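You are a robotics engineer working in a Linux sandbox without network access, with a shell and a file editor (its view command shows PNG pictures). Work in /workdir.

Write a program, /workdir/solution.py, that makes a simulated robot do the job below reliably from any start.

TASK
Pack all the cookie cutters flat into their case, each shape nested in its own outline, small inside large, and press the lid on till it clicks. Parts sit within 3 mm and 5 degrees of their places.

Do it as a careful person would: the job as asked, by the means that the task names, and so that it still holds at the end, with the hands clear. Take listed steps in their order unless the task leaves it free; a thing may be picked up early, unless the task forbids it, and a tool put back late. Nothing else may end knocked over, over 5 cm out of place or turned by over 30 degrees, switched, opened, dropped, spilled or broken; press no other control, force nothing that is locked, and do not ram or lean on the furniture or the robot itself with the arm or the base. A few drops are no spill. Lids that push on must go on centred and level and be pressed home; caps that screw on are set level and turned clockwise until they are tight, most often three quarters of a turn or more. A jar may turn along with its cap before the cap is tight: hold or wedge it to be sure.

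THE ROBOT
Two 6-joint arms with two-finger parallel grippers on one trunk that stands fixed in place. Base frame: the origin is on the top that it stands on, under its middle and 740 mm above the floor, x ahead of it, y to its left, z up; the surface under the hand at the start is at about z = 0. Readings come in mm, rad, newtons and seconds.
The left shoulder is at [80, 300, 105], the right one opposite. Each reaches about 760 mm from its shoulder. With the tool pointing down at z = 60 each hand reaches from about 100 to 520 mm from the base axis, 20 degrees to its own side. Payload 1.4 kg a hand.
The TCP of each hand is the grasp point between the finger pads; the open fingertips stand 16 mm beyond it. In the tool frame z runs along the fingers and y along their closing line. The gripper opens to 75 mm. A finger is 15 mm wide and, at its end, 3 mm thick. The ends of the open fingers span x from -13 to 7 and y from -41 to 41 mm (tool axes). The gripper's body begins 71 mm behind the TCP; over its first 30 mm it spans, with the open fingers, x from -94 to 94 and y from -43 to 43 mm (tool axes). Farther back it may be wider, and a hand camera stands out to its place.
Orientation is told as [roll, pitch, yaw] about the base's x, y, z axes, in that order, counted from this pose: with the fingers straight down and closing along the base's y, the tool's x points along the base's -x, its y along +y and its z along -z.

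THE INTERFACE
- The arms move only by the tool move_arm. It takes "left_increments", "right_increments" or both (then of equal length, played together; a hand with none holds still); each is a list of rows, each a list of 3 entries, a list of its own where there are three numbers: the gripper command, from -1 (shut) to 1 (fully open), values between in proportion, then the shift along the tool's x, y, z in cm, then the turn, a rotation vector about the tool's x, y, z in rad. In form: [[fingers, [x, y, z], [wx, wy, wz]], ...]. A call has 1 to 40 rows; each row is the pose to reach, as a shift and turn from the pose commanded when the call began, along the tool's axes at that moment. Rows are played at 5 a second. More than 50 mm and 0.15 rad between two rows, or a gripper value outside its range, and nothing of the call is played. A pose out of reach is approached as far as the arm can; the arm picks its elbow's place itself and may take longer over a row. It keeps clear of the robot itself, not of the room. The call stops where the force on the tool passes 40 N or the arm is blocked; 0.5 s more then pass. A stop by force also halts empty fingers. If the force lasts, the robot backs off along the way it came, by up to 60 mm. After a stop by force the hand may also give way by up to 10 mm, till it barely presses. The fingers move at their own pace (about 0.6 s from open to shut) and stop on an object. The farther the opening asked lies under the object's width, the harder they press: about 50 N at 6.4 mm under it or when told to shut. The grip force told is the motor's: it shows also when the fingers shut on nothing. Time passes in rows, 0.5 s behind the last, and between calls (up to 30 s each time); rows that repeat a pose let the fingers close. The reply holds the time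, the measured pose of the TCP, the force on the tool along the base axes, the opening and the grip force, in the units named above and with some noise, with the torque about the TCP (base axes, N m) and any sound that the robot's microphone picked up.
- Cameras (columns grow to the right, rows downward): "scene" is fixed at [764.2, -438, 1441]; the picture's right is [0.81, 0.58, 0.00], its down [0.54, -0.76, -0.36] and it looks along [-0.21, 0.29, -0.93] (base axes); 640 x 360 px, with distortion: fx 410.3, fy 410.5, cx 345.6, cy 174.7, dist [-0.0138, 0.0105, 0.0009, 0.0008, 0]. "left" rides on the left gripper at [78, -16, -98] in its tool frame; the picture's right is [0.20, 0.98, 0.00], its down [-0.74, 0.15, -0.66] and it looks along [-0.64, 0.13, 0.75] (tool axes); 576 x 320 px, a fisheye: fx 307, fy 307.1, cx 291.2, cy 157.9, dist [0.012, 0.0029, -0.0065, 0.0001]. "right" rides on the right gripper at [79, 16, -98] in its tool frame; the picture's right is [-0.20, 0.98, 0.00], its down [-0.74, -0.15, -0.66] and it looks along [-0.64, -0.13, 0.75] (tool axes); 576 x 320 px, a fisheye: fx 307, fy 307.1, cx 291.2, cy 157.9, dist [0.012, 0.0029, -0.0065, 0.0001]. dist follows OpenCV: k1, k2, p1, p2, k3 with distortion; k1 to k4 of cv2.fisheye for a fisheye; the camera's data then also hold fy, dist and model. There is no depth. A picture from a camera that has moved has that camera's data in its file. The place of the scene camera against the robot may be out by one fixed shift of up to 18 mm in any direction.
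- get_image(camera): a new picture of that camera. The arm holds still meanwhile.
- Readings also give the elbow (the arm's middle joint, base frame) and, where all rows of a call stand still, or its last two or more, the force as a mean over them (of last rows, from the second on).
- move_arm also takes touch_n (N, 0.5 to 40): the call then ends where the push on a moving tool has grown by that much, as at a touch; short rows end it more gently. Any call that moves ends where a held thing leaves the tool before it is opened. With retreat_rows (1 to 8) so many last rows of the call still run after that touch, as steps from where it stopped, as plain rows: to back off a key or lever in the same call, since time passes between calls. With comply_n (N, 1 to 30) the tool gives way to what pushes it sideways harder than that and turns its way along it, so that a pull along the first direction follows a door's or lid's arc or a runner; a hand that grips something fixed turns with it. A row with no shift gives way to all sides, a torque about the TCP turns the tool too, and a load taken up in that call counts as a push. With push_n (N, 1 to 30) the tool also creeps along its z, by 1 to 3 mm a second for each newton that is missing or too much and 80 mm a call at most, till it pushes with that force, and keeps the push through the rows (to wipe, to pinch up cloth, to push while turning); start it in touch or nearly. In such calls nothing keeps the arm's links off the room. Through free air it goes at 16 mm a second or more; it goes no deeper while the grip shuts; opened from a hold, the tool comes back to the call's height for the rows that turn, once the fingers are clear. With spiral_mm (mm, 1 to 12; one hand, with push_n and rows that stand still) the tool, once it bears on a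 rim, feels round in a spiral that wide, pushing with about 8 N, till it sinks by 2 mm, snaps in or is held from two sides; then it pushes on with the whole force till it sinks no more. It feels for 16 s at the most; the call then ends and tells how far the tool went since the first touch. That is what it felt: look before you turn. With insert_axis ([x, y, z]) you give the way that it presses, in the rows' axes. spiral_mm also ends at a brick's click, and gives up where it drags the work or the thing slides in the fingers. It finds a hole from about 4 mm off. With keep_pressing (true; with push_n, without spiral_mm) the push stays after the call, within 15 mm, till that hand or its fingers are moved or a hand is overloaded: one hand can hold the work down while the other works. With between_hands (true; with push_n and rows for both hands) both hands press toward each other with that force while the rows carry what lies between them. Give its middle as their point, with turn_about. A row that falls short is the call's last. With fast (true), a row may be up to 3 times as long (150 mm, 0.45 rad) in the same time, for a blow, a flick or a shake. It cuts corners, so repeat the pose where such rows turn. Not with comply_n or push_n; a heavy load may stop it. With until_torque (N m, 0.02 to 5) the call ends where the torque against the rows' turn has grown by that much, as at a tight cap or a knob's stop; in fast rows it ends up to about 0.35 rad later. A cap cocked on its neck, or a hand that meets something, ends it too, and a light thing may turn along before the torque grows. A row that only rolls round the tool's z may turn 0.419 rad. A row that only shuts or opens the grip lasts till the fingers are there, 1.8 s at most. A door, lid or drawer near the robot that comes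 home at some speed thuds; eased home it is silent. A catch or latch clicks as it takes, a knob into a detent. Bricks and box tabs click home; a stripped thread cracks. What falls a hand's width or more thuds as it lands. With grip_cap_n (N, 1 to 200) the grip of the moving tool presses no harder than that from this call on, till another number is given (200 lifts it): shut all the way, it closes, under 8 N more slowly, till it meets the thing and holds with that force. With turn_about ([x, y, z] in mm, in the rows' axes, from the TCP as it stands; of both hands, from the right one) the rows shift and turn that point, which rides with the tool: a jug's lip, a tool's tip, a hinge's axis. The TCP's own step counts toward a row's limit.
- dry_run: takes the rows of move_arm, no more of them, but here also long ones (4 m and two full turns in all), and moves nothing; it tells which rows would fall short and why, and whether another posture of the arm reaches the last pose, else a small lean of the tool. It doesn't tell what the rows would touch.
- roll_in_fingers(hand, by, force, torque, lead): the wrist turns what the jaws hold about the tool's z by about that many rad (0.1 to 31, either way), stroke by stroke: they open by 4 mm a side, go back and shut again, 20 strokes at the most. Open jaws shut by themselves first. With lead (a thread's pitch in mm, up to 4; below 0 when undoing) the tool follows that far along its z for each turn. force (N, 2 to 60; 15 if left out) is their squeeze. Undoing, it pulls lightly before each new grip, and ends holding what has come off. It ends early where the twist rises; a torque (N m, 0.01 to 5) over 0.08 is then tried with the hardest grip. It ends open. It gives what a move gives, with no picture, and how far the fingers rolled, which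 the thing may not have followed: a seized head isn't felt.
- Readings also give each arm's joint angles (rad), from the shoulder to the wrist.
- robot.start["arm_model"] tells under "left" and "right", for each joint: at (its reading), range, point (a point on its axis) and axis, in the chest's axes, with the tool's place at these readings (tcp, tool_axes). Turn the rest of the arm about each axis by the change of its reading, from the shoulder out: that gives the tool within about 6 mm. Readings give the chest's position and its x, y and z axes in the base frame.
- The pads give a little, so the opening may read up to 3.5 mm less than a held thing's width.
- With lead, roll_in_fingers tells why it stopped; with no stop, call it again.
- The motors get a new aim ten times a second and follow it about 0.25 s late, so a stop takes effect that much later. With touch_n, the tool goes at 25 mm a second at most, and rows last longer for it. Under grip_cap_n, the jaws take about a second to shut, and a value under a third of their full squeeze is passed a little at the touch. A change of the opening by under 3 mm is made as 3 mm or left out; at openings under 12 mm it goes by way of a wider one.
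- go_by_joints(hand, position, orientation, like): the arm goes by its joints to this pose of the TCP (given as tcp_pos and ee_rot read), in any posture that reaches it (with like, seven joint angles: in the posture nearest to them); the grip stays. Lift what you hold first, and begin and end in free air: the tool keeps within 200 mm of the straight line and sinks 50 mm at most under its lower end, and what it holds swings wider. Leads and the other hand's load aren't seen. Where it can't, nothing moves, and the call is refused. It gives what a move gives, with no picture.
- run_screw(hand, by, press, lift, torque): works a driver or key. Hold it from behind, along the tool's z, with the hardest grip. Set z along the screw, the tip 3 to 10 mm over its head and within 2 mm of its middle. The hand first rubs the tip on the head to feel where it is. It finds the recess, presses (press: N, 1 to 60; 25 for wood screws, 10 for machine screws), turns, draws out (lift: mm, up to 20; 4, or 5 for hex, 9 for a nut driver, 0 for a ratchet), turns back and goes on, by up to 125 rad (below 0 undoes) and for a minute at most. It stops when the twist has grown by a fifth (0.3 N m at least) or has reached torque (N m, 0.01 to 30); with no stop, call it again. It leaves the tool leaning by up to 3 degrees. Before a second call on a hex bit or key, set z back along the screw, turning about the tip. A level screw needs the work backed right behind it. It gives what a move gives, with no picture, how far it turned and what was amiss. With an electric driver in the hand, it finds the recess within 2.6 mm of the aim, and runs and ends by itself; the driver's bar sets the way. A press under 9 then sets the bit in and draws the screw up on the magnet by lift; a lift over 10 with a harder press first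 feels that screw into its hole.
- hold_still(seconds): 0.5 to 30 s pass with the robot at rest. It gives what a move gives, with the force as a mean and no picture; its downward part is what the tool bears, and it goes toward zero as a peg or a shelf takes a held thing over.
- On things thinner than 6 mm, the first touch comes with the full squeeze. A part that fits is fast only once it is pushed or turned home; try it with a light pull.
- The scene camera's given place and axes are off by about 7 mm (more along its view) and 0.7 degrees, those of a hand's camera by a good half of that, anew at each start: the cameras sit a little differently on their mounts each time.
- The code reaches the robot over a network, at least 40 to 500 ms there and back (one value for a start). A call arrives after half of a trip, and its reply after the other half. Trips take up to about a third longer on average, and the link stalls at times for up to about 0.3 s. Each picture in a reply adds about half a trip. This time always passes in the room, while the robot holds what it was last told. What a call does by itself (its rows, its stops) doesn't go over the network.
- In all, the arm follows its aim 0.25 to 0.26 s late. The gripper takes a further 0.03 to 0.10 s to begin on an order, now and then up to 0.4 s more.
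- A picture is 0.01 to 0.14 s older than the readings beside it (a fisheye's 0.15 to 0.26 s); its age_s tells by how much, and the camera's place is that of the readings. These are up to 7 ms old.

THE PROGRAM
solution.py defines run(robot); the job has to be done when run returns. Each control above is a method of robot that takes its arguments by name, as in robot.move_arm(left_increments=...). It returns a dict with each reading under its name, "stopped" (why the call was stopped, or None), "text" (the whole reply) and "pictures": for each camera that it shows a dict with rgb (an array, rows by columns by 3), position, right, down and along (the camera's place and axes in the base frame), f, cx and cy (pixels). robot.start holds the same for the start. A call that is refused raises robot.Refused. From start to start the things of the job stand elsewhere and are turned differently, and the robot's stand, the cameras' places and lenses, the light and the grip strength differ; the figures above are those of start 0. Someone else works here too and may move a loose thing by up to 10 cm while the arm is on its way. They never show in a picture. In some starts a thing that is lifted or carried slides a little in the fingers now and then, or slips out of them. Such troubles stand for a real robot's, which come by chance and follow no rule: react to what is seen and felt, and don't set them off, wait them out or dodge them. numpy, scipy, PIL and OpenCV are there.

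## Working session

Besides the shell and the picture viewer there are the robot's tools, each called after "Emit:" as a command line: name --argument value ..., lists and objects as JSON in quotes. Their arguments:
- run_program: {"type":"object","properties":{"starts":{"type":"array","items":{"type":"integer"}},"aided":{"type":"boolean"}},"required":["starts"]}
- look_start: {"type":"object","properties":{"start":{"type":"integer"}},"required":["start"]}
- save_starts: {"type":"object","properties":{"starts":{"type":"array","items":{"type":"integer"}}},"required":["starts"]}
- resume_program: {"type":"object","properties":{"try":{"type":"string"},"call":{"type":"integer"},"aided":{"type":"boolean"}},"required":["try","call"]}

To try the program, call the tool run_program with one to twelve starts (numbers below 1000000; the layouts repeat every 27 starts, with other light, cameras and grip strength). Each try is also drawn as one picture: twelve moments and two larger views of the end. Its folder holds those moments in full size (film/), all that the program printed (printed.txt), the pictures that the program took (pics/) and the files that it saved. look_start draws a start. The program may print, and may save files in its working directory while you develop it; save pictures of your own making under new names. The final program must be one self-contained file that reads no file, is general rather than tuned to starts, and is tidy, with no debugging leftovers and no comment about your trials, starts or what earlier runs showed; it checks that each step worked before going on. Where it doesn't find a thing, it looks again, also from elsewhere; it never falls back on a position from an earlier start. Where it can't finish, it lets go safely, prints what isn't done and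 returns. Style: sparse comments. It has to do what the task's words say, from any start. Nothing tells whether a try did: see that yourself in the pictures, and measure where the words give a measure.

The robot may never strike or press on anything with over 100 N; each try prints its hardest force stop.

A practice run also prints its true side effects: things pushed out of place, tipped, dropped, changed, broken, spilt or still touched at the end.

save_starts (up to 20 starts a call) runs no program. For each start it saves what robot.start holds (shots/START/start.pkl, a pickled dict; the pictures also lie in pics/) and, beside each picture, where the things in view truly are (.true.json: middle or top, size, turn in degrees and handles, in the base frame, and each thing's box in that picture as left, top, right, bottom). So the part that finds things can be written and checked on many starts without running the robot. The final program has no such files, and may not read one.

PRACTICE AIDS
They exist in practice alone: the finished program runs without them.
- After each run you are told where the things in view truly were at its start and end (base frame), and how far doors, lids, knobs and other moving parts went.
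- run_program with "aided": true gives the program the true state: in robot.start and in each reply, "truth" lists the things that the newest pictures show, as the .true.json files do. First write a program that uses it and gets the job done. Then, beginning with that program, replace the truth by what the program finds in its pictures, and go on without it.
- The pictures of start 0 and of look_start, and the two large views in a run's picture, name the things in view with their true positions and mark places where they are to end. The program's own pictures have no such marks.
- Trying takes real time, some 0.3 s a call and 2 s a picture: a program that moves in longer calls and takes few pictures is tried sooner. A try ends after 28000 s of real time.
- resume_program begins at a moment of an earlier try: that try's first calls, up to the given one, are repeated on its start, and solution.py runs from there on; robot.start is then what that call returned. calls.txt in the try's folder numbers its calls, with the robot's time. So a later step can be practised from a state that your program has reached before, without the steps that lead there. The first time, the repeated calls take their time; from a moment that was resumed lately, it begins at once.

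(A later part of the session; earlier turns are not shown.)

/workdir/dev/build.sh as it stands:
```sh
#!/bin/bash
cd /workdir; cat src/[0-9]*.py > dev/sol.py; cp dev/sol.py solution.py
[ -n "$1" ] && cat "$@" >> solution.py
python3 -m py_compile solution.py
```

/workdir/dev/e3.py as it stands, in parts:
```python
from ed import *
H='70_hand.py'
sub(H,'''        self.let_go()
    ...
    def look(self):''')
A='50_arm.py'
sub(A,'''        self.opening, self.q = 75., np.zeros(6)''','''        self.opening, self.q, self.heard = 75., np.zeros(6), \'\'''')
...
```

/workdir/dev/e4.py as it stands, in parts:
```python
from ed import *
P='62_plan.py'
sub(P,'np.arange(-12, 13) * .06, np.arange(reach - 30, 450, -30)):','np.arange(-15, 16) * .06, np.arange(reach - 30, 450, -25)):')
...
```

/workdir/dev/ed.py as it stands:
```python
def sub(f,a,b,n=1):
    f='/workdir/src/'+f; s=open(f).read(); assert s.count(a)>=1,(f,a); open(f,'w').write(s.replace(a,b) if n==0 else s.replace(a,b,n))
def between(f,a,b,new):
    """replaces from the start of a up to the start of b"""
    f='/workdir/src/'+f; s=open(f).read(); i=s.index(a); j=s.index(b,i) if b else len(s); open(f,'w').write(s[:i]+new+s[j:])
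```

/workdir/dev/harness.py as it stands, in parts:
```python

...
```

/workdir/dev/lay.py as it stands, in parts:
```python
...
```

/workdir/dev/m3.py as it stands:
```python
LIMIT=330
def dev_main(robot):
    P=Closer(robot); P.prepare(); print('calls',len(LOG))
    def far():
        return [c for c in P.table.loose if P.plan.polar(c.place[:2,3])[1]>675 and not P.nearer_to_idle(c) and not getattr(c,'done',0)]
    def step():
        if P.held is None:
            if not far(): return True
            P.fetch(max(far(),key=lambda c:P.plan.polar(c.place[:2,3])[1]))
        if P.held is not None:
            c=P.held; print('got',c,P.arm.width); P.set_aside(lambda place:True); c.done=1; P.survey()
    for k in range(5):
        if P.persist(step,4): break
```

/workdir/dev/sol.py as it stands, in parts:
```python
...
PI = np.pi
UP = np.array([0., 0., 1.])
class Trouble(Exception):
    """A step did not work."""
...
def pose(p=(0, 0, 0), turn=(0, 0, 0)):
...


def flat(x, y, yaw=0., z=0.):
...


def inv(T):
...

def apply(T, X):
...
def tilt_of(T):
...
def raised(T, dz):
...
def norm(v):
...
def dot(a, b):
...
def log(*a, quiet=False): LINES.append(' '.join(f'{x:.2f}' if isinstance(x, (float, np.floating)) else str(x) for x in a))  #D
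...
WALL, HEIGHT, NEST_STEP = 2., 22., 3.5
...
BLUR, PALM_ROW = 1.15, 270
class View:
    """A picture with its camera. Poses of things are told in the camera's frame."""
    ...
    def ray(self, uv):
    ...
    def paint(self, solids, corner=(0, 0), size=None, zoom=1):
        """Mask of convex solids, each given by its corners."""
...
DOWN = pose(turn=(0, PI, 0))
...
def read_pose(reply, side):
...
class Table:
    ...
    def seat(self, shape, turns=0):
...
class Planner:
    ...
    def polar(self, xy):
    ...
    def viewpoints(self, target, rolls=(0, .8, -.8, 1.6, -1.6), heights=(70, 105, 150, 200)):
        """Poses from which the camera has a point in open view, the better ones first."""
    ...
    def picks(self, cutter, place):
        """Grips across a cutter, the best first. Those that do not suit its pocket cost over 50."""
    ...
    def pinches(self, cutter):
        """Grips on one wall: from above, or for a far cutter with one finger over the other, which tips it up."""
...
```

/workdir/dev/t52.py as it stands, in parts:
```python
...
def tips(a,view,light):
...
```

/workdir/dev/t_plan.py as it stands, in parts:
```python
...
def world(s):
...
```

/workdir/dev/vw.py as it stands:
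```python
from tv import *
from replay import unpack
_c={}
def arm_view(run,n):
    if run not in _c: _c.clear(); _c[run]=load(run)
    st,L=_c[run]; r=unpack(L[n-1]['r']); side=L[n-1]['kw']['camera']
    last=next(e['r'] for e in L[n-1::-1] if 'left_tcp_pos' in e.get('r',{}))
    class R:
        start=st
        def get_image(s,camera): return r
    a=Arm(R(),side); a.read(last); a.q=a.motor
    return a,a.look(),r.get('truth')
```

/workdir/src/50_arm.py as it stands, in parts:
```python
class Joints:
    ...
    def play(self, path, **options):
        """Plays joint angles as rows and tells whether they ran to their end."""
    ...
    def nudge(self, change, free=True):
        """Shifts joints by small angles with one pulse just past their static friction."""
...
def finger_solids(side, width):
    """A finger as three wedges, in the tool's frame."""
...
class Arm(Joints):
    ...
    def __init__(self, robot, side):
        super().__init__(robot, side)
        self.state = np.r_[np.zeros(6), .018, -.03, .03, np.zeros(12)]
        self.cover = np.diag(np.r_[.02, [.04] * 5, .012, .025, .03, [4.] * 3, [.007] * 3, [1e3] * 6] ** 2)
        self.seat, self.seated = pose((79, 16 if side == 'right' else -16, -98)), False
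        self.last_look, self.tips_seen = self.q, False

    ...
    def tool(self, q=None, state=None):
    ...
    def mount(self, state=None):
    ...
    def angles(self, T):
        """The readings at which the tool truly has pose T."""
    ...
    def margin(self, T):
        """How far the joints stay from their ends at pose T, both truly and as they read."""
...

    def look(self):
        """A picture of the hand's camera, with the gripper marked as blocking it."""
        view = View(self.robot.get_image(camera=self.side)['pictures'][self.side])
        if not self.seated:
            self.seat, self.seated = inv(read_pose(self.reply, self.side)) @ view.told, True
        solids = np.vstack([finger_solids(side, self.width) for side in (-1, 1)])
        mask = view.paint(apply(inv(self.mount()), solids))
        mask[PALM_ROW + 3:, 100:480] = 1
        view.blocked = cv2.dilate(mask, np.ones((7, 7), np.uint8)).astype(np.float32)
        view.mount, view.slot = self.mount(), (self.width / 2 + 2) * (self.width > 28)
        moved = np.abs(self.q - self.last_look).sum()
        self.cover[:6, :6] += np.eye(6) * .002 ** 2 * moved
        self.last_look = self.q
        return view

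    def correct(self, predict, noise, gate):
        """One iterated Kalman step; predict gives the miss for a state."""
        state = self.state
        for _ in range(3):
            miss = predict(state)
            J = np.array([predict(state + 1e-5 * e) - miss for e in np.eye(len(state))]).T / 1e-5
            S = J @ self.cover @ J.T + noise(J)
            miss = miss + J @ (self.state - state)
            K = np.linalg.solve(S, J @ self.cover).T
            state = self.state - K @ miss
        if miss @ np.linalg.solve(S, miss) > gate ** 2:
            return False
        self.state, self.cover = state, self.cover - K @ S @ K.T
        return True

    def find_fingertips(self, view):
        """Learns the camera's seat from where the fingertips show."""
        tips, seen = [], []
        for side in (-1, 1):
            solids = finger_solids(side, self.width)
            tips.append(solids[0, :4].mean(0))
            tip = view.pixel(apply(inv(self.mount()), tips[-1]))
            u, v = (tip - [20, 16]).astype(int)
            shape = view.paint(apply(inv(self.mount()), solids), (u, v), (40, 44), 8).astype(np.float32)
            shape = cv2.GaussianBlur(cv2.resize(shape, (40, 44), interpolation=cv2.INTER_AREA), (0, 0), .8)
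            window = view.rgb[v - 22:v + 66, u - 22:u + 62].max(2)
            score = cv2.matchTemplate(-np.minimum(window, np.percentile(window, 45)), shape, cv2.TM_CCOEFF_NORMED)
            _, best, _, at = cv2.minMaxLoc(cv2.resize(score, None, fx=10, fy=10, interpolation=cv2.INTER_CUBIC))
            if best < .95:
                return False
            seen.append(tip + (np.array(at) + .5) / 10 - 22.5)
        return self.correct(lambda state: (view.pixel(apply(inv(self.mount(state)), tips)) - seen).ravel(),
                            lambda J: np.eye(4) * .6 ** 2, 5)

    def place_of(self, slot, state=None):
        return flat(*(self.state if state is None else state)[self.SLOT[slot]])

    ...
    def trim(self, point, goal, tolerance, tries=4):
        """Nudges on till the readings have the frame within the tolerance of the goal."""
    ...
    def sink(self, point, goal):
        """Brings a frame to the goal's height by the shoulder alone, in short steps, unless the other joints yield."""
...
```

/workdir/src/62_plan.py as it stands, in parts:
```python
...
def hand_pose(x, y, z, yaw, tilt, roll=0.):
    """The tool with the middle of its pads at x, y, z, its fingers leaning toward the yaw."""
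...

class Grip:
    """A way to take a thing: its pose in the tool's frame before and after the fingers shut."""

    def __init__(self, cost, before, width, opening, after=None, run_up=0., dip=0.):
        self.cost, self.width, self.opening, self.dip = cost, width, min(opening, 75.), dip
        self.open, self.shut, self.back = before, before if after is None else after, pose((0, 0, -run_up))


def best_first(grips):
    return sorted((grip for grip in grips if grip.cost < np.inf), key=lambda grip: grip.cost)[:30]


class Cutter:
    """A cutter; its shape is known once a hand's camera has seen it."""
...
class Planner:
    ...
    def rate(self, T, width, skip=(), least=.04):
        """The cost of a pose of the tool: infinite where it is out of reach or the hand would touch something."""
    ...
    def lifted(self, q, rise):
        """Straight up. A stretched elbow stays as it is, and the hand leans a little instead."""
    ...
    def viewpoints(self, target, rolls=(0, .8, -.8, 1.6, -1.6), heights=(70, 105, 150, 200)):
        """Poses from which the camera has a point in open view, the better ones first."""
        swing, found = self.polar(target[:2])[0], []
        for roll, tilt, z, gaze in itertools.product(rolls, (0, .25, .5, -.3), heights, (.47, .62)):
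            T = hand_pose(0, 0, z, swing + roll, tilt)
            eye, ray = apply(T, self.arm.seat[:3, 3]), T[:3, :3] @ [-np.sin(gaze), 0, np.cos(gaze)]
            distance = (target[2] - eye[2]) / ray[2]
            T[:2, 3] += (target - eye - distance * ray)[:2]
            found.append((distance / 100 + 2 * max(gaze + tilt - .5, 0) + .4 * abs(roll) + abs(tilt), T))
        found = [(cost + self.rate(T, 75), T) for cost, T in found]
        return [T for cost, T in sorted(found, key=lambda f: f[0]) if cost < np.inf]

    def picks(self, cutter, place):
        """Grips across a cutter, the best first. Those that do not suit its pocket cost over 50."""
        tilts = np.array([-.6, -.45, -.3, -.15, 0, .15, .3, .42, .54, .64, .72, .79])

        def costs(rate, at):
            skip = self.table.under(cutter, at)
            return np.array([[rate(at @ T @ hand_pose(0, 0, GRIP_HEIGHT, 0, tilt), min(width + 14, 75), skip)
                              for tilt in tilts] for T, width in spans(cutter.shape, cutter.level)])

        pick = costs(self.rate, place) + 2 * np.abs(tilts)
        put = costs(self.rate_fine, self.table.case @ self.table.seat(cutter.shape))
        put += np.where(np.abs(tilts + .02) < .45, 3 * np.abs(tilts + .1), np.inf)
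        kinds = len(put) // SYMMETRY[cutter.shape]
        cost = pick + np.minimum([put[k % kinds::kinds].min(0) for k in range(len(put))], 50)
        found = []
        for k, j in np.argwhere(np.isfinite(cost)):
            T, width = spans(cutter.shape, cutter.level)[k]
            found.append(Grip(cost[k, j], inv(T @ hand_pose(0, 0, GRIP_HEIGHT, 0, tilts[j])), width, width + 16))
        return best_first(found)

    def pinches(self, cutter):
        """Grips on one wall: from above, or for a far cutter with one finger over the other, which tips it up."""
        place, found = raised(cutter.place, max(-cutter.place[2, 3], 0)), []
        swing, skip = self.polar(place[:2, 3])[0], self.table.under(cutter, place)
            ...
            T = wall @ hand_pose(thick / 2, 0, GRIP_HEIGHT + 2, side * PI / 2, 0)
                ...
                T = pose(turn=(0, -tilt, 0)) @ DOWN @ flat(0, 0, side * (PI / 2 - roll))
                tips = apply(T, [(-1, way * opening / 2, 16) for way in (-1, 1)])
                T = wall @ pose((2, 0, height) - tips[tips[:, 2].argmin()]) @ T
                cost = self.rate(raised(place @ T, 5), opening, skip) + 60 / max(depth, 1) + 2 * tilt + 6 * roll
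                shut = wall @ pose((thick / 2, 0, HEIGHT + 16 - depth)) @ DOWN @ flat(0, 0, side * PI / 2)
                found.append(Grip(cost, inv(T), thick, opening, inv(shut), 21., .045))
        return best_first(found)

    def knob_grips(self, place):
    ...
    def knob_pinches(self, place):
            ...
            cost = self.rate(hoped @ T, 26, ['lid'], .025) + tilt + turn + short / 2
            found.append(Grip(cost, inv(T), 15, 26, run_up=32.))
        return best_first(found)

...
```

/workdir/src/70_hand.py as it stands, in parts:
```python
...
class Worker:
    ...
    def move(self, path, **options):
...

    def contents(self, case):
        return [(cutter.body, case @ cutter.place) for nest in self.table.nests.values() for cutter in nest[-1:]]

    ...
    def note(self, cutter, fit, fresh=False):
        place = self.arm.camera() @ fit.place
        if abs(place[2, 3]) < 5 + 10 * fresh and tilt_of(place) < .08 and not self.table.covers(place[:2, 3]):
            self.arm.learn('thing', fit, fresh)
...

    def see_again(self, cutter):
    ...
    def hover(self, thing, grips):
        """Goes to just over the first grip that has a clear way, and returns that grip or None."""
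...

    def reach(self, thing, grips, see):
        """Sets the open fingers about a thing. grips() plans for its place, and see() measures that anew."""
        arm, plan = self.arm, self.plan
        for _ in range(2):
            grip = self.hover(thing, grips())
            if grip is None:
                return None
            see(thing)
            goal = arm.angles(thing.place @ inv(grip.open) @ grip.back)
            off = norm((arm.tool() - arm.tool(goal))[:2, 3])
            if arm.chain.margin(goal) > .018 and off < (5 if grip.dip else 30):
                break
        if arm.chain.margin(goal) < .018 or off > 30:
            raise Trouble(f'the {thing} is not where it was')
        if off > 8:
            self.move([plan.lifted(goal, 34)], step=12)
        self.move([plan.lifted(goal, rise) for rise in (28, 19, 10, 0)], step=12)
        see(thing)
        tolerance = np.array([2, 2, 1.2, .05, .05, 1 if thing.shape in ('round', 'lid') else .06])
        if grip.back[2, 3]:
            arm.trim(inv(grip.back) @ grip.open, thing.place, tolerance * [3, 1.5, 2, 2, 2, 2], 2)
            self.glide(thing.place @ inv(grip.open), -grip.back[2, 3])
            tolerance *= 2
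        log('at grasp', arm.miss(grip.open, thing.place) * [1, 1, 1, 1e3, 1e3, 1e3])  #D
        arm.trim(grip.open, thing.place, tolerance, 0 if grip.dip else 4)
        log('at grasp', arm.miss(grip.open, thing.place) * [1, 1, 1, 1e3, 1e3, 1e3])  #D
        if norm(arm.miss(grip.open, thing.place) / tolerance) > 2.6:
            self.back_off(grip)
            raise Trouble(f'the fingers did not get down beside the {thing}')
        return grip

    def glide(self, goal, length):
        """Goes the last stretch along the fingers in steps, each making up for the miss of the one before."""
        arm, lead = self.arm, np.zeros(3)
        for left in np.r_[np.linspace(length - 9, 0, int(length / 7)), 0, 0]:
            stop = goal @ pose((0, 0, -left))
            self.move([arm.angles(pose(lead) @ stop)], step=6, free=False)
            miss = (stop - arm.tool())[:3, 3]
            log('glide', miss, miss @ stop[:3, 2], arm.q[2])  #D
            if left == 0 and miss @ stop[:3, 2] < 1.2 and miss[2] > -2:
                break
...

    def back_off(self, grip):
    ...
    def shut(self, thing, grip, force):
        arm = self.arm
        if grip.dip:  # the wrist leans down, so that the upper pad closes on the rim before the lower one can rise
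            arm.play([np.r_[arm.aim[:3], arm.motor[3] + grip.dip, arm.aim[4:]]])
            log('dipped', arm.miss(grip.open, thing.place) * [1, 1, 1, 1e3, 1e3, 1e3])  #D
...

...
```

```bash
cd /workdir/dev && cp -r ../src ../src_bak_027 && cat > e5.py <<'E'
from ed import *
# fingertips in every picture of an empty hand
between('50_arm.py','    def look(self):','    def correct(self','''    def look(self, empty):
        """A picture of the hand's camera, with the gripper marked as blocking it."""
        view = View(self.robot.get_image(camera=self.side)['pictures'][self.side])
        if not self.seated:
            self.seat, self.seated = inv(read_pose(self.reply, self.side)) @ view.told, True
        moved, self.last_look = np.abs(self.q - self.last_look).sum(), self.q
        self.cover[:12, :12] += np.diag([.002] * 6 + [0] * 3 + [.25] * 3) ** 2 * moved
        if empty and self.width > 12:
            for side in (-1, 1):
                self.find_fingertip(view, finger_solids(side, self.width))
        solids = np.vstack([finger_solids(side, self.width) for side in (-1, 1)])
        mask = view.paint(apply(inv(self.mount()), solids))
        mask[PALM_ROW + 3:, 100:480] = 1
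        view.blocked = cv2.dilate(mask, np.ones((7, 7), np.uint8)).astype(np.float32)
        view.mount, view.slot = self.mount(), (self.width / 2 + 2) * (self.width > 28)
        return view

''')
between('50_arm.py','    def find_fingertips(self','    def place_of(','''    def find_fingertip(self, view, solids):
        """Learns the camera's seat, which changes a little with the posture, from where a fingertip shows."""
        def pixel(state):
            return view.pixel(apply(inv(self.mount(state)), solids[0, :4].mean(0)))

        tip = pixel(self.state)
        u, v = (tip - [20, 16]).astype(int)
        shape = view.paint(apply(inv(self.mount()), solids), (u, v), (40, 44), 8).astype(np.float32)
        shape = cv2.GaussianBlur(cv2.resize(shape, (40, 44), interpolation=cv2.INTER_AREA), (0, 0), .7)
        window = cv2.GaussianBlur(view.rgb[v - 26:v + 70, u - 26:u + 66].max(2), (0, 0), .7)
        edge, slope = np.dstack(np.gradient(-shape)), np.dstack(np.gradient(window))
        slope /= np.sqrt(cv2.dilate(dot(slope, slope), np.ones((5, 5))) + 9)[..., None]
        score = cv2.matchTemplate(slope, edge, cv2.TM_CCORR) * norm(edge).max() / dot(edge, edge).sum()
        _, best, _, at = cv2.minMaxLoc(cv2.resize(score, None, fx=10, fy=10, interpolation=cv2.INTER_CUBIC))
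        seen = tip + (np.array(at) + .5) / 10 - 26.5
        took = best > .92 and self.correct(lambda state: pixel(state) - seen, lambda J: np.eye(2) * .7 ** 2, 4)  #D
        log('tip', best, seen - tip, took, self.state[9:12], quiet=True)  #D
        return  #D
        if best > .92:
            self.correct(lambda state: pixel(state) - seen, lambda J: np.eye(2) * .7 ** 2, 4)

''')
sub('50_arm.py','        self.last_look, self.tips_seen = self.q, False','        self.last_look = self.q')
between('70_hand.py','    def look(self):','    def contents(','''    def look(self):
        return self.arm.look(empty=self.held is None)

''')
sub('70_hand.py','abs(place[2, 3]) < 5 + 10 * fresh','abs(place[2, 3]) < 10 + 5 * fresh')
# viewpoints lean outward
sub('62_plan.py','''itertools.product(rolls, (0, .25, .5, -.3), heights, (.47, .62)):
            T = hand_pose(0, 0, z, swing + roll, tilt)''','''itertools.product(rolls, (0, .25, .5, .75, -.3), heights, (.47, .62)):
            T = hand_pose(0, 0, z, swing, tilt, roll)''')
sub('62_plan.py','2 * max(gaze + tilt - .5, 0)','3 * max(np.arccos(-ray[2]) - .5, 0)')
# grips
between('62_plan.py','class Grip:','def best_first','''class Grip:
    """A way to take a thing: its pose in the tool's frame before and after the fingers shut.

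    The tool comes down at an offset, back, from the first of these. For a far cutter,
    foot is the place on its wall that the lower fingertip then creeps up to.
    """

    def __init__(self, cost, before, width, opening, after=None, back=np.eye(4), foot=None):
        self.cost, self.width, self.opening, self.back, self.foot = cost, width, min(opening, 75.), back, foot
        self.open, self.shut = before, before if after is None else after


''')
between('62_plan.py','''                tips = apply(T, [(-1, way''','''        return best_first(found)

    def knob_grips''','''                tips = apply(T, [(-1, way * opening / 2, 16) for way in (-1, 1)])
                foot, T = wall @ pose(height * UP), pose(-tips[tips[:, 2].argmin()]) @ T
                cost = self.rate(raised(place @ foot @ T, 5), opening, skip) + 80 / max(depth, 1) + 2 * tilt + 6 * roll
                shut = wall @ pose((thick / 2, 0, HEIGHT + 16 - depth)) @ DOWN @ flat(0, 0, side * PI / 2)
                back = inv(T) @ pose((-7, 0, 6), (0, .04, 0)) @ T
                found.append(Grip(cost, inv(foot @ T), thick, opening, inv(shut), back, foot))
''')
sub('62_plan.py','15, 26, run_up=32.))','15, 26, back=pose(-32 * UP)))')
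between('70_hand.py','    def reach(self','    def glide(','''    def reach(self, thing, grips, see):
        """Sets the open fingers about a thing. grips() plans for its place, and see() measures that anew."""
        arm, plan = self.arm, self.plan
        for _ in range(2):
            grip = self.hover(thing, grips())
            if grip is None:
                return None
            see(thing)
            goal = arm.angles(thing.place @ inv(grip.open) @ grip.back)
            off = norm((arm.tool() - arm.tool(goal))[:2, 3])
            if arm.chain.margin(goal) > .018 and off < (30 if grip.foot is None else 6):
                break
        if arm.chain.margin(goal) < .018 or off > 30:
            raise Trouble(f'the {thing} is not where it was')
        if off > 8:
            self.move([plan.lifted(goal, 34)], step=12)
        self.move([plan.lifted(goal, rise) for rise in (28, 19, 10, 0)], step=12)
        see(thing)
        tolerance = np.array([2, 2, 1.2, .05, .05, 1 if thing.shape in ('round', 'lid') else .06])
        if grip.foot is not None:
            arrived = self.creep(thing, grip)
        else:
            if grip.back[2, 3]:
                arm.trim(inv(grip.back) @ grip.open, thing.place, tolerance * [3, 1.5, 2, 2, 2, 2], 2)
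                self.glide(thing.place @ inv(grip.open), -grip.back[2, 3])
                tolerance *= 2
            log('at grasp', arm.miss(grip.open, thing.place) * [1, 1, 1, 1e3, 1e3, 1e3])  #D
            arm.trim(grip.open, thing.place, tolerance)
            log('at grasp', arm.miss(grip.open, thing.place) * [1, 1, 1, 1e3, 1e3, 1e3])  #D
            arrived = norm(arm.miss(grip.open, thing.place) / tolerance) < 2.6
        if not arrived:
            self.back_off(grip)
            raise Trouble(f'the fingers did not get down beside the {thing}')
        return grip

    def creep(self, cutter, grip):
        """Brings the lower fingertip to the wall: in turns forward by the wrist alone and down by the shoulder alone."""
        arm, tip, joints = self.arm, grip.open @ grip.foot, np.eye(6)[[0, 1, 3]]
        for attempt in range(7):
            foot = cutter.place @ grip.foot
            miss = arm.miss(tip, foot)[:3]
            shallow = -miss @ tip[2, :3]
            log('creep', miss, shallow, tilt_of(arm.tool() @ DOWN), cutter.place[:3, 3], tilt_of(cutter.place))  #D
            if shallow < 1.2 + .3 * attempt and abs(miss[1]) < 2.5 + .2 * attempt and miss[2] < 4:
                return True
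            J = np.array([arm.miss(tip, foot, arm.q + 1e-5 * e)[:3] - miss for e in joints]).T / 1e-5
            swing, _, pitch = np.linalg.solve(J, [1, 0, 0] - miss)
            change = np.array([swing * (abs(miss[1]) > 1.5), 0, max(pitch, -.05) * (miss[0] < -1)])
            if change.any():
                arm.nudge(change @ joints, free=False)
            arm.sink(tip, foot)
            self.see_again(cutter)
        return False

''')
sub('70_hand.py','''        if grip.dip:  # the wrist leans down, so that the upper pad closes on the rim before the lower one can rise
            arm.play([np.r_[arm.aim[:3], arm.motor[3] + grip.dip, arm.aim[4:]]])''','''        if grip.foot is not None:  # the wrist leans down, so that the upper pad is on the rim before the lower one rises
            arm.play([np.r_[arm.aim[:3], arm.motor[3] + .045, arm.aim[4:]]])''')
sub('70_hand.py',"""        for left in np.r_[np.linspace(length - 9, 0, int(length / 7)), 0, 0]:""","""        for left in np.r_[np.linspace(length - 9, 0, int(length / 7)), 0]:""")
E
PYTHONPATH=. python3 e5.py && sed -i 's/a.look(),/a.look(False),/' vw.py && grep -n "run_up\|\.dip" ../src/*.py; diff <(sed -n '/def glide/,/def back_off/p' ../src_bak_024/70_hand.py) <(sed -n '/def glide/,/def back_off/p' ../src/70_hand.py); ./build.sh
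```

```text
4c4
<         for left in np.linspace(length - 9, 0, int(length / 7)):
---
>         for left in np.r_[np.linspace(length - 9, 0, int(length / 7)), 0]:
7,8c7,11
<             lead += (stop - arm.tool())[:3, 3]
<             log('glide', (stop - arm.tool())[:3, 3], arm.q[2])  #D
---
>             miss = (stop - arm.tool())[:3, 3]
>             log('glide', miss, miss @ stop[:3, 2], arm.q[2])  #D
>             if left == 0 and miss @ stop[:3, 2] < 1.2 and miss[2] > -2:
>                 break
>             lead += .75 * miss
```

```bash
cd /workdir/dev && cat > e6.py <<'E'
from ed import *
between('70_hand.py','        for left in np.r_[np.linspace(length - 9','            lead -= stop','''        for left in np.linspace(length - 9, 0, int(length / 7)):
            stop = goal @ pose((0, 0, -left))
            self.move([arm.angles(pose(lead) @ stop)], step=6, free=False)
            lead += (stop - arm.tool())[:3, 3]
            log('glide', (stop - arm.tool())[:3, 3], arm.q[2])  #D
''')
E
PYTHONPATH=. python3 e6.py && ./build.sh && cat t_plan.py | head -30; cat replay.py
```

```text
from lay import *
import sys,time
def world(s):
    st=start(s); T=layout(s); side='left' if s==22 else 'right'
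    arm=Arm(Dummy(st),side); idle=Arm(Dummy(st),'right' if s==22 else 'left'); idle.q=idle.angles(hand_pose(235,idle.chain.base[1],110,0,0)); tb=Table()
    tb.update(TopView(View(st['pictures']['scene']),np.vstack([POLE,arm.balls(arm.q),idle.balls(idle.motor)])))
    tb.case=true_pose(T['cookie cutter case']) if 'cookie cutter case' in T else flat(*tb.case[:2,3],-PI/4); tb.lid=true_pose(T['cutter case lid'])
    tb.loose=[Cutter(SIZES.index(n.split()[0]),true_pose(t),n.split()[1]) for n,t in T.items() if n.endswith('cutter')]
    return arm,tb,Planner(arm,idle,tb)
if __name__=='__main__':
  for s in [int(a) for a in sys.argv[1:]] or range(27):
    arm,tb,P=world(s); o=[]; t0=time.time()
    home=arm.angles(P.viewpoints(np.r_[tb.case[:2,3],10])[0])
    for c in sorted(tb.loose,key=lambda c:-c.level):
        pk=P.picks(c,c.place); az,r=P.polar(c.place[:2,3]); vp=P.viewpoints(np.r_[c.place[:2,3],11])
        if not vp: o.append(f'NOVIEW {c} r{r:.0f}')
        if not pk:
            pk=P.pinches(c); o.append(f'{"pinch" if pk else "NONE"} {c} r{r:.0f} '+' '.join(f'{tilt_of(g[0].open@DOWN):.2f}' for g in (pk,) if g))
        if pk and not any(next(P.routes(home,arm.angles(c.place@inv(g.open))),None) for g in pk[:5]): o.append(f'NOROUTE {c} r{r:.0f}')
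        tb.loose.remove(c); tb.nests[c.shape].append(Cutter(c.level,tb.seat(c.shape),c.shape))
    print(s,f'{time.time()-t0:.0f}s','; '.join(o).replace(' cutter',''),flush=True)
"""python3 replay.py RUN [solution]: replays a run's replies through the present code"""
import sys,pickle,cv2,numpy as np,importlib.util
class Replay:
    replay=True
    class Refused(Exception): pass
    class End(BaseException): pass
    def __init__(s,run,until=None): s.start,s.L=pickle.load(open(f'/workdir/runs/{run}/log.pkl','rb')); s.k=0; s.until=until or len(s.L)
    def __getattr__(s,name):
        def f(**kw):
            if s.k>=s.until: raise s.End()
            e=s.L[s.k]; s.k+=1
            if e['call']!=name: print('DIVERGED at',s.k,e['call'],name); raise s.End()
            if 'refused' in e: raise s.Refused(e['refused'])
            return unpack(e['r'])
        return f
def unpack(r):
    r=dict(r)
    if 'pictures' in r: r['pictures']={c:dict(p,rgb=cv2.imdecode(p['rgb'],1)) for c,p in r['pictures'].items()}
    return r
def module(path):
    spec=importlib.util.spec_from_file_location('m',path); m=importlib.util.module_from_spec(spec); spec.loader.exec_module(m); return m
def until(run,n,path=None):
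    """state of the program just after call n"""
    m=module(path or f'/workdir/runs/{run}/solution.py'); R=Replay(run,n); keep=[]
    init=m.Worker.__init__
    def spy(self,robot): keep.append(self); init(self,robot)
    m.Worker.__init__=spy
    look=m.Arm.look; views=[]
    def l(self):
        v=look(self); v.cam=self.camera(); v.n=R.k; views.append(v); return v
    m.Arm.look=l
    try: m.dev_main(R)
    except R.End: pass
    except m.Trouble as e: print('trouble',e)
    return m,keep[0],views
```

```bash
cd /workdir/dev && cat > t56.py <<'E'
from t_plan import *
for s in (3,6,8,10,11,17,21,22,15):
    arm,tb,P=world(s)
    for c in sorted(tb.loose,key=lambda c:-P.polar(c.place[:2,3])[1])[:2]:
        r=P.polar(c.place[:2,3])[1]; tg=np.r_[c.place[:2,3],11]
        o=[]
        for rolls in [(0, .8, -.8, 1.6, -1.6), (.8, 1.6), (-.8, -1.6), (0,)]:
            vp=P.viewpoints(tg,rolls)
            if vp:
                T=vp[0]; d=tg-apply(T,arm.seat[:3,3]); q=arm.angles(T); o.append(f'd{norm(d):.0f} a{np.degrees(np.arccos(-d[2]/norm(d))):.0f} t{tilt_of(T@DOWN):.2f} q3 {q[2]:.2f} q6 {q[5]:.1f}')
            else: o.append('-')
        pk=P.picks(c,c.place) 
        g=P.pinches(c) if not pk else []
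        print(s,c,int(r),' | '.join(o), *([f'PINCH t{tilt_of(g[0].open@DOWN):.2f}',g[0].opening,arm.angles(c.place@inv(g[0].open)),arm.angles(c.place@inv(g[0].open)@g[0].back)] if g else []))
E
python3 t56.py
```

```text
3 large round cutter 760 d283 a49 t0.75 q3 0.81 q6 1.6 | d292 a71 t0.75 q3 0.77 q6 -0.9 | d283 a49 t0.75 q3 0.81 q6 1.6 | d347 a70 t0.75 q3 1.18 q6 -0.0 PINCH t0.98 22.715025260502543 [-0.3   1.23  0.72  0.22  0.19  1.7 ] [-0.3   1.21  0.7   0.29  0.18  1.71]
3 small round cutter 696 d197 a49 t0.75 q3 0.82 q6 -1.6 | d197 a49 t0.75 q3 0.82 q6 -1.6 | d230 a49 t0.75 q3 1.24 q6 1.6 | d245 a70 t0.75 q3 1.06 q6 -0.0 PINCH t0.74 17.45213635581713 [-0.13  1.06  0.86  0.48  0.11  1.69] [-0.13  1.06  0.82  0.56  0.11  1.7 ]
6 large round cutter 756 d283 a49 t0.75 q3 0.87 q6 1.6 | d292 a71 t0.75 q3 0.83 q6 -0.9 | d283 a49 t0.75 q3 0.87 q6 1.6 | d347 a70 t0.75 q3 1.22 q6 -0.0 PINCH t0.94 22.350654606848167 [ 0.19  1.23  0.68  0.29 -0.18 -1.71] [ 0.19  1.22  0.65  0.37 -0.18 -1.71]
6 small round cutter 681 d197 a49 t0.75 q3 0.99 q6 -1.6 | d197 a49 t0.75 q3 0.99 q6 -1.6 | d230 a49 t0.75 q3 1.35 q6 1.6 | d245 a70 t0.75 q3 1.19 q6 -0.0 PINCH t0.70 16.632016891464488 [-0.07  1.01  0.94  0.49  0.1   1.69] [-0.07  1.01  0.89  0.58  0.1   1.7 ]
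8 small round cutter 696 d197 a49 t0.75 q3 0.82 q6 -1.6 | d197 a49 t0.75 q3 0.82 q6 -1.6 | d230 a49 t0.75 q3 1.24 q6 1.6 | d245 a70 t0.75 q3 1.05 q6 -0.0 PINCH t0.74 17.452136355817125 [ 0.1   1.06  0.86  0.48 -0.12 -1.71] [ 0.1   1.06  0.82  0.57 -0.12 -1.71]
8 large round cutter 581 d189 a38 t0.50 q3 1.14 q6 -1.5 | d189 a38 t0.50 q3 1.14 q6 -1.5 | d208 a38 t0.50 q3 1.40 q6 1.5 | d206 a56 t0.50 q3 1.02 q6 -0.0
10 large round cutter 717 d230 a49 t0.75 q3 1.07 q6 1.6 | d250 a49 t0.75 q3 0.81 q6 -1.6 | d230 a49 t0.75 q3 1.07 q6 1.6 | d245 a70 t0.75 q3 0.84 q6 -0.0 PINCH t0.82 18.90502945805234 [-0.33  1.07  0.91  0.35 -0.14 -1.7 ] [-0.33  1.06  0.87  0.43 -0.14 -1.71]
10 small heart cutter 588 d189 a38 t0.50 q3 1.08 q6 -1.5 | d189 a38 t0.50 q3 1.08 q6 -1.5 | d208 a38 t0.50 q3 1.36 q6 1.5 | d206 a56 t0.50 q3 0.95 q6 -0.0
11 large square cutter 715 d230 a49 t0.75 q3 1.09 q6 1.6 | d250 a49 t0.75 q3 0.84 q6 -1.6 | d230 a49 t0.75 q3 1.09 q6 1.6 | d245 a70 t0.75 q3 0.86 q6 -0.0 PINCH t0.86 18.600208520200944 [-0.24  1.07  0.92  0.34 -0.35 -1.89] [-0.24  1.06  0.89  0.42 -0.33 -1.9 ]
11 small round cutter 606 d189 a38 t0.50 q3 0.90 q6 -1.5 | d189 a38 t0.50 q3 0.90 q6 -1.5 | d208 a38 t0.50 q3 1.23 q6 1.5 | d268 a56 t0.50 q3 1.08 q6 -0.0
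17 small round cutter 743 d230 a49 t0.75 q3 0.79 q6 1.6 | d293 a64 t0.75 q3 0.81 q6 -0.8 | d230 a49 t0.75 q3 0.79 q6 1.6 | d347 a70 t0.75 q3 1.31 q6 -0.0 PINCH t0.94 22.514308457933144 [-0.08  1.18  0.78  0.25 -0.2  -1.72] [-0.08  1.17  0.75  0.33 -0.2  -1.73]
17 small heart cutter 630 d208 a38 t0.50 q3 1.03 q6 1.5 | d197 a49 t0.75 q3 1.40 q6 -1.5 | d208 a38 t0.50 q3 1.03 q6 1.5 | d268 a56 t0.50 q3 0.86 q6 -0.0 PINCH t0.54 13 [ 0.42  0.94  0.97  0.7  -0.12 -1.78] [ 0.42  0.94  0.91  0.79 -0.12 -1.79]
21 small round cutter 732 d230 a49 t0.75 q3 0.91 q6 1.6 | d318 a49 t0.75 q3 0.86 q6 -1.6 | d230 a49 t0.75 q3 0.91 q6 1.6 | d347 a70 t0.75 q3 1.38 q6 -0.0 PINCH t0.90 21.55348448261582 [ 0.06  1.14  0.82  0.28 -0.19 -1.72] [ 0.05  1.13  0.79  0.37 -0.18 -1.73]
21 small heart cutter 720 d230 a49 t0.75 q3 1.04 q6 1.6 | d250 a49 t0.75 q3 0.77 q6 -1.6 | d230 a49 t0.75 q3 1.04 q6 1.6 | d245 a70 t0.75 q3 0.79 q6 -0.0 PINCH t0.86 23.26900092288342 [-0.13  1.13  0.82  0.38 -0.32 -1.86] [-0.13  1.12  0.78  0.46 -0.31 -1.88]
22 medium star cutter 756 d283 a49 t0.75 q3 0.86 q6 -1.6 | d283 a49 t0.75 q3 0.86 q6 -1.6 | d292 a71 t0.75 q3 0.83 q6 0.9 | d347 a70 t0.75 q3 1.22 q6 0.0 PINCH t1.06 24.1056481085402 [ 0.06  1.29  0.65  0.21 -0.47 -1.86] [ 0.06  1.27  0.63  0.29 -0.46 -1.88]
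22 tiny round cutter 568 d196 a30 t0.25 q3 0.74 q6 -1.5 | d196 a30 t0.25 q3 0.74 q6 -1.5 | d189 a38 t0.50 q3 1.24 q6 1.5 | d206 a56 t0.50 q3 1.13 q6 0.0
15 medium heart cutter 603 d189 a38 t0.50 q3 0.93 q6 -1.5 | d189 a38 t0.50 q3 0.93 q6 -1.5 | d208 a38 t0.50 q3 1.25 q6 1.5 | d206 a56 t0.50 q3 0.77 q6 -0.0
15 large star cutter 539 d196 a30 t0.25 q3 1.05 q6 1.5 | d189 a38 t0.50 q3 1.43 q6 -1.5 | d196 a30 t0.25 q3 1.05 q6 1.5 | d226 a50 t0.25 q3 0.95 q6 -0.0
```

```bash
cd /workdir/dev && PYTHONPATH=. python3 -c "
from ed import *
sub('62_plan.py','(0, .25, .5, .75, -.3), heights','(0, .25, .5, .75, .95, -.3), heights')
sub('62_plan.py','3 * max(np.arccos(-ray[2]) - .5, 0) + .4 * abs(roll) + abs(tilt)','2 * max(np.arccos(-ray[2]) - .5, 0) + .4 * abs(roll) + .7 * abs(tilt)')
sub('62_plan.py','found.append((distance / 100 + 2','found.append(((distance / 150) ** 2 + 2')
" && ./build.sh && python3 t56.py | cut -c1-160 && cat m3.py >/dev/null && ./build.sh dev/harness.py dev/m3.py
```

```text
3 large round cutter 760 d211 a58 t0.95 q3 0.84 q6 -1.6 | d211 a58 t0.95 q3 0.84 q6 -1.6 | d261 a58 t0.95 q3 1.34 q6 1.6 | d347 a70 t0.75 q3 1.18 q6 -0.0 PINCH 
3 small round cutter 696 d197 a49 t0.75 q3 0.82 q6 -1.6 | d197 a49 t0.75 q3 0.82 q6 -1.6 | d230 a49 t0.75 q3 1.24 q6 1.6 | d245 a70 t0.75 q3 1.06 q6 -0.0 PINCH 
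6 large round cutter 756 d211 a58 t0.95 q3 0.90 q6 -1.6 | d211 a58 t0.95 q3 0.90 q6 -1.6 | d261 a58 t0.95 q3 1.37 q6 1.6 | d347 a70 t0.75 q3 1.22 q6 -0.0 PINCH 
6 small round cutter 681 d197 a49 t0.75 q3 0.99 q6 -1.6 | d197 a49 t0.75 q3 0.99 q6 -1.6 | d230 a49 t0.75 q3 1.35 q6 1.6 | d245 a70 t0.75 q3 1.19 q6 -0.0 PINCH 
8 small round cutter 696 d197 a49 t0.75 q3 0.82 q6 -1.6 | d197 a49 t0.75 q3 0.82 q6 -1.6 | d230 a49 t0.75 q3 1.24 q6 1.6 | d245 a70 t0.75 q3 1.05 q6 -0.0 PINCH 
8 large round cutter 581 d189 a38 t0.50 q3 1.14 q6 -1.5 | d189 a38 t0.50 q3 1.14 q6 -1.5 | d208 a38 t0.50 q3 1.40 q6 1.5 | d206 a56 t0.50 q3 1.02 q6 -0.0
10 large round cutter 717 d230 a49 t0.75 q3 1.07 q6 1.6 | d211 a58 t0.95 q3 1.26 q6 -1.6 | d230 a49 t0.75 q3 1.07 q6 1.6 | d245 a70 t0.75 q3 0.84 q6 -0.0 PINCH 
10 small heart cutter 588 d189 a38 t0.50 q3 1.08 q6 -1.5 | d189 a38 t0.50 q3 1.08 q6 -1.5 | d208 a38 t0.50 q3 1.36 q6 1.5 | d206 a56 t0.50 q3 0.95 q6 -0.0
11 large square cutter 715 d230 a49 t0.75 q3 1.09 q6 1.6 | d211 a58 t0.95 q3 1.27 q6 -1.6 | d230 a49 t0.75 q3 1.09 q6 1.6 | d245 a70 t0.75 q3 0.86 q6 -0.0 PINCH
11 small round cutter 606 d189 a38 t0.50 q3 0.90 q6 -1.5 | d189 a38 t0.50 q3 0.90 q6 -1.5 | d208 a38 t0.50 q3 1.23 q6 1.5 | d206 a56 t0.50 q3 0.73 q6 -0.0
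17 small round cutter 743 d211 a58 t0.95 q3 1.03 q6 -1.6 | d211 a58 t0.95 q3 1.03 q6 -1.6 | d230 a49 t0.75 q3 0.79 q6 1.6 | d347 a70 t0.75 q3 1.31 q6 -0.0 PINCH
17 small heart cutter 630 d208 a38 t0.50 q3 1.03 q6 1.5 | d197 a49 t0.75 q3 1.40 q6 -1.5 | d208 a38 t0.50 q3 1.03 q6 1.5 | d268 a56 t0.50 q3 0.86 q6 -0.0 PINCH 
21 small round cutter 732 d230 a49 t0.75 q3 0.91 q6 1.6 | d211 a58 t0.95 q3 1.13 q6 -1.6 | d230 a49 t0.75 q3 0.91 q6 1.6 | d245 a70 t0.75 q3 0.60 q6 -0.0 PINCH 
21 small heart cutter 720 d230 a49 t0.75 q3 1.04 q6 1.6 | d211 a58 t0.95 q3 1.23 q6 -1.6 | d230 a49 t0.75 q3 1.04 q6 1.6 | d245 a70 t0.75 q3 0.79 q6 -0.0 PINCH 
22 medium star cutter 756 d211 a58 t0.95 q3 0.89 q6 1.6 | d261 a58 t0.95 q3 1.37 q6 -1.6 | d211 a58 t0.95 q3 0.89 q6 1.6 | d347 a70 t0.75 q3 1.22 q6 0.0 PINCH t
22 tiny round cutter 568 d189 a38 t0.50 q3 1.24 q6 1.5 | d196 a30 t0.25 q3 0.74 q6 -1.5 | d189 a38 t0.50 q3 1.24 q6 1.5 | d206 a56 t0.50 q3 1.13 q6 0.0
15 medium heart cutter 603 d189 a38 t0.50 q3 0.93 q6 -1.5 | d189 a38 t0.50 q3 0.93 q6 -1.5 | d208 a38 t0.50 q3 1.25 q6 1.5 | d206 a56 t0.50 q3 0.77 q6 -0.0
15 large star cutter 539 d196 a30 t0.25 q3 1.05 q6 1.5 | d189 a38 t0.50 q3 1.43 q6 -1.5 | d196 a30 t0.25 q3 1.05 q6 1.5 | d226 a50 t0.25 q3 0.95 q6 -0.0
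```

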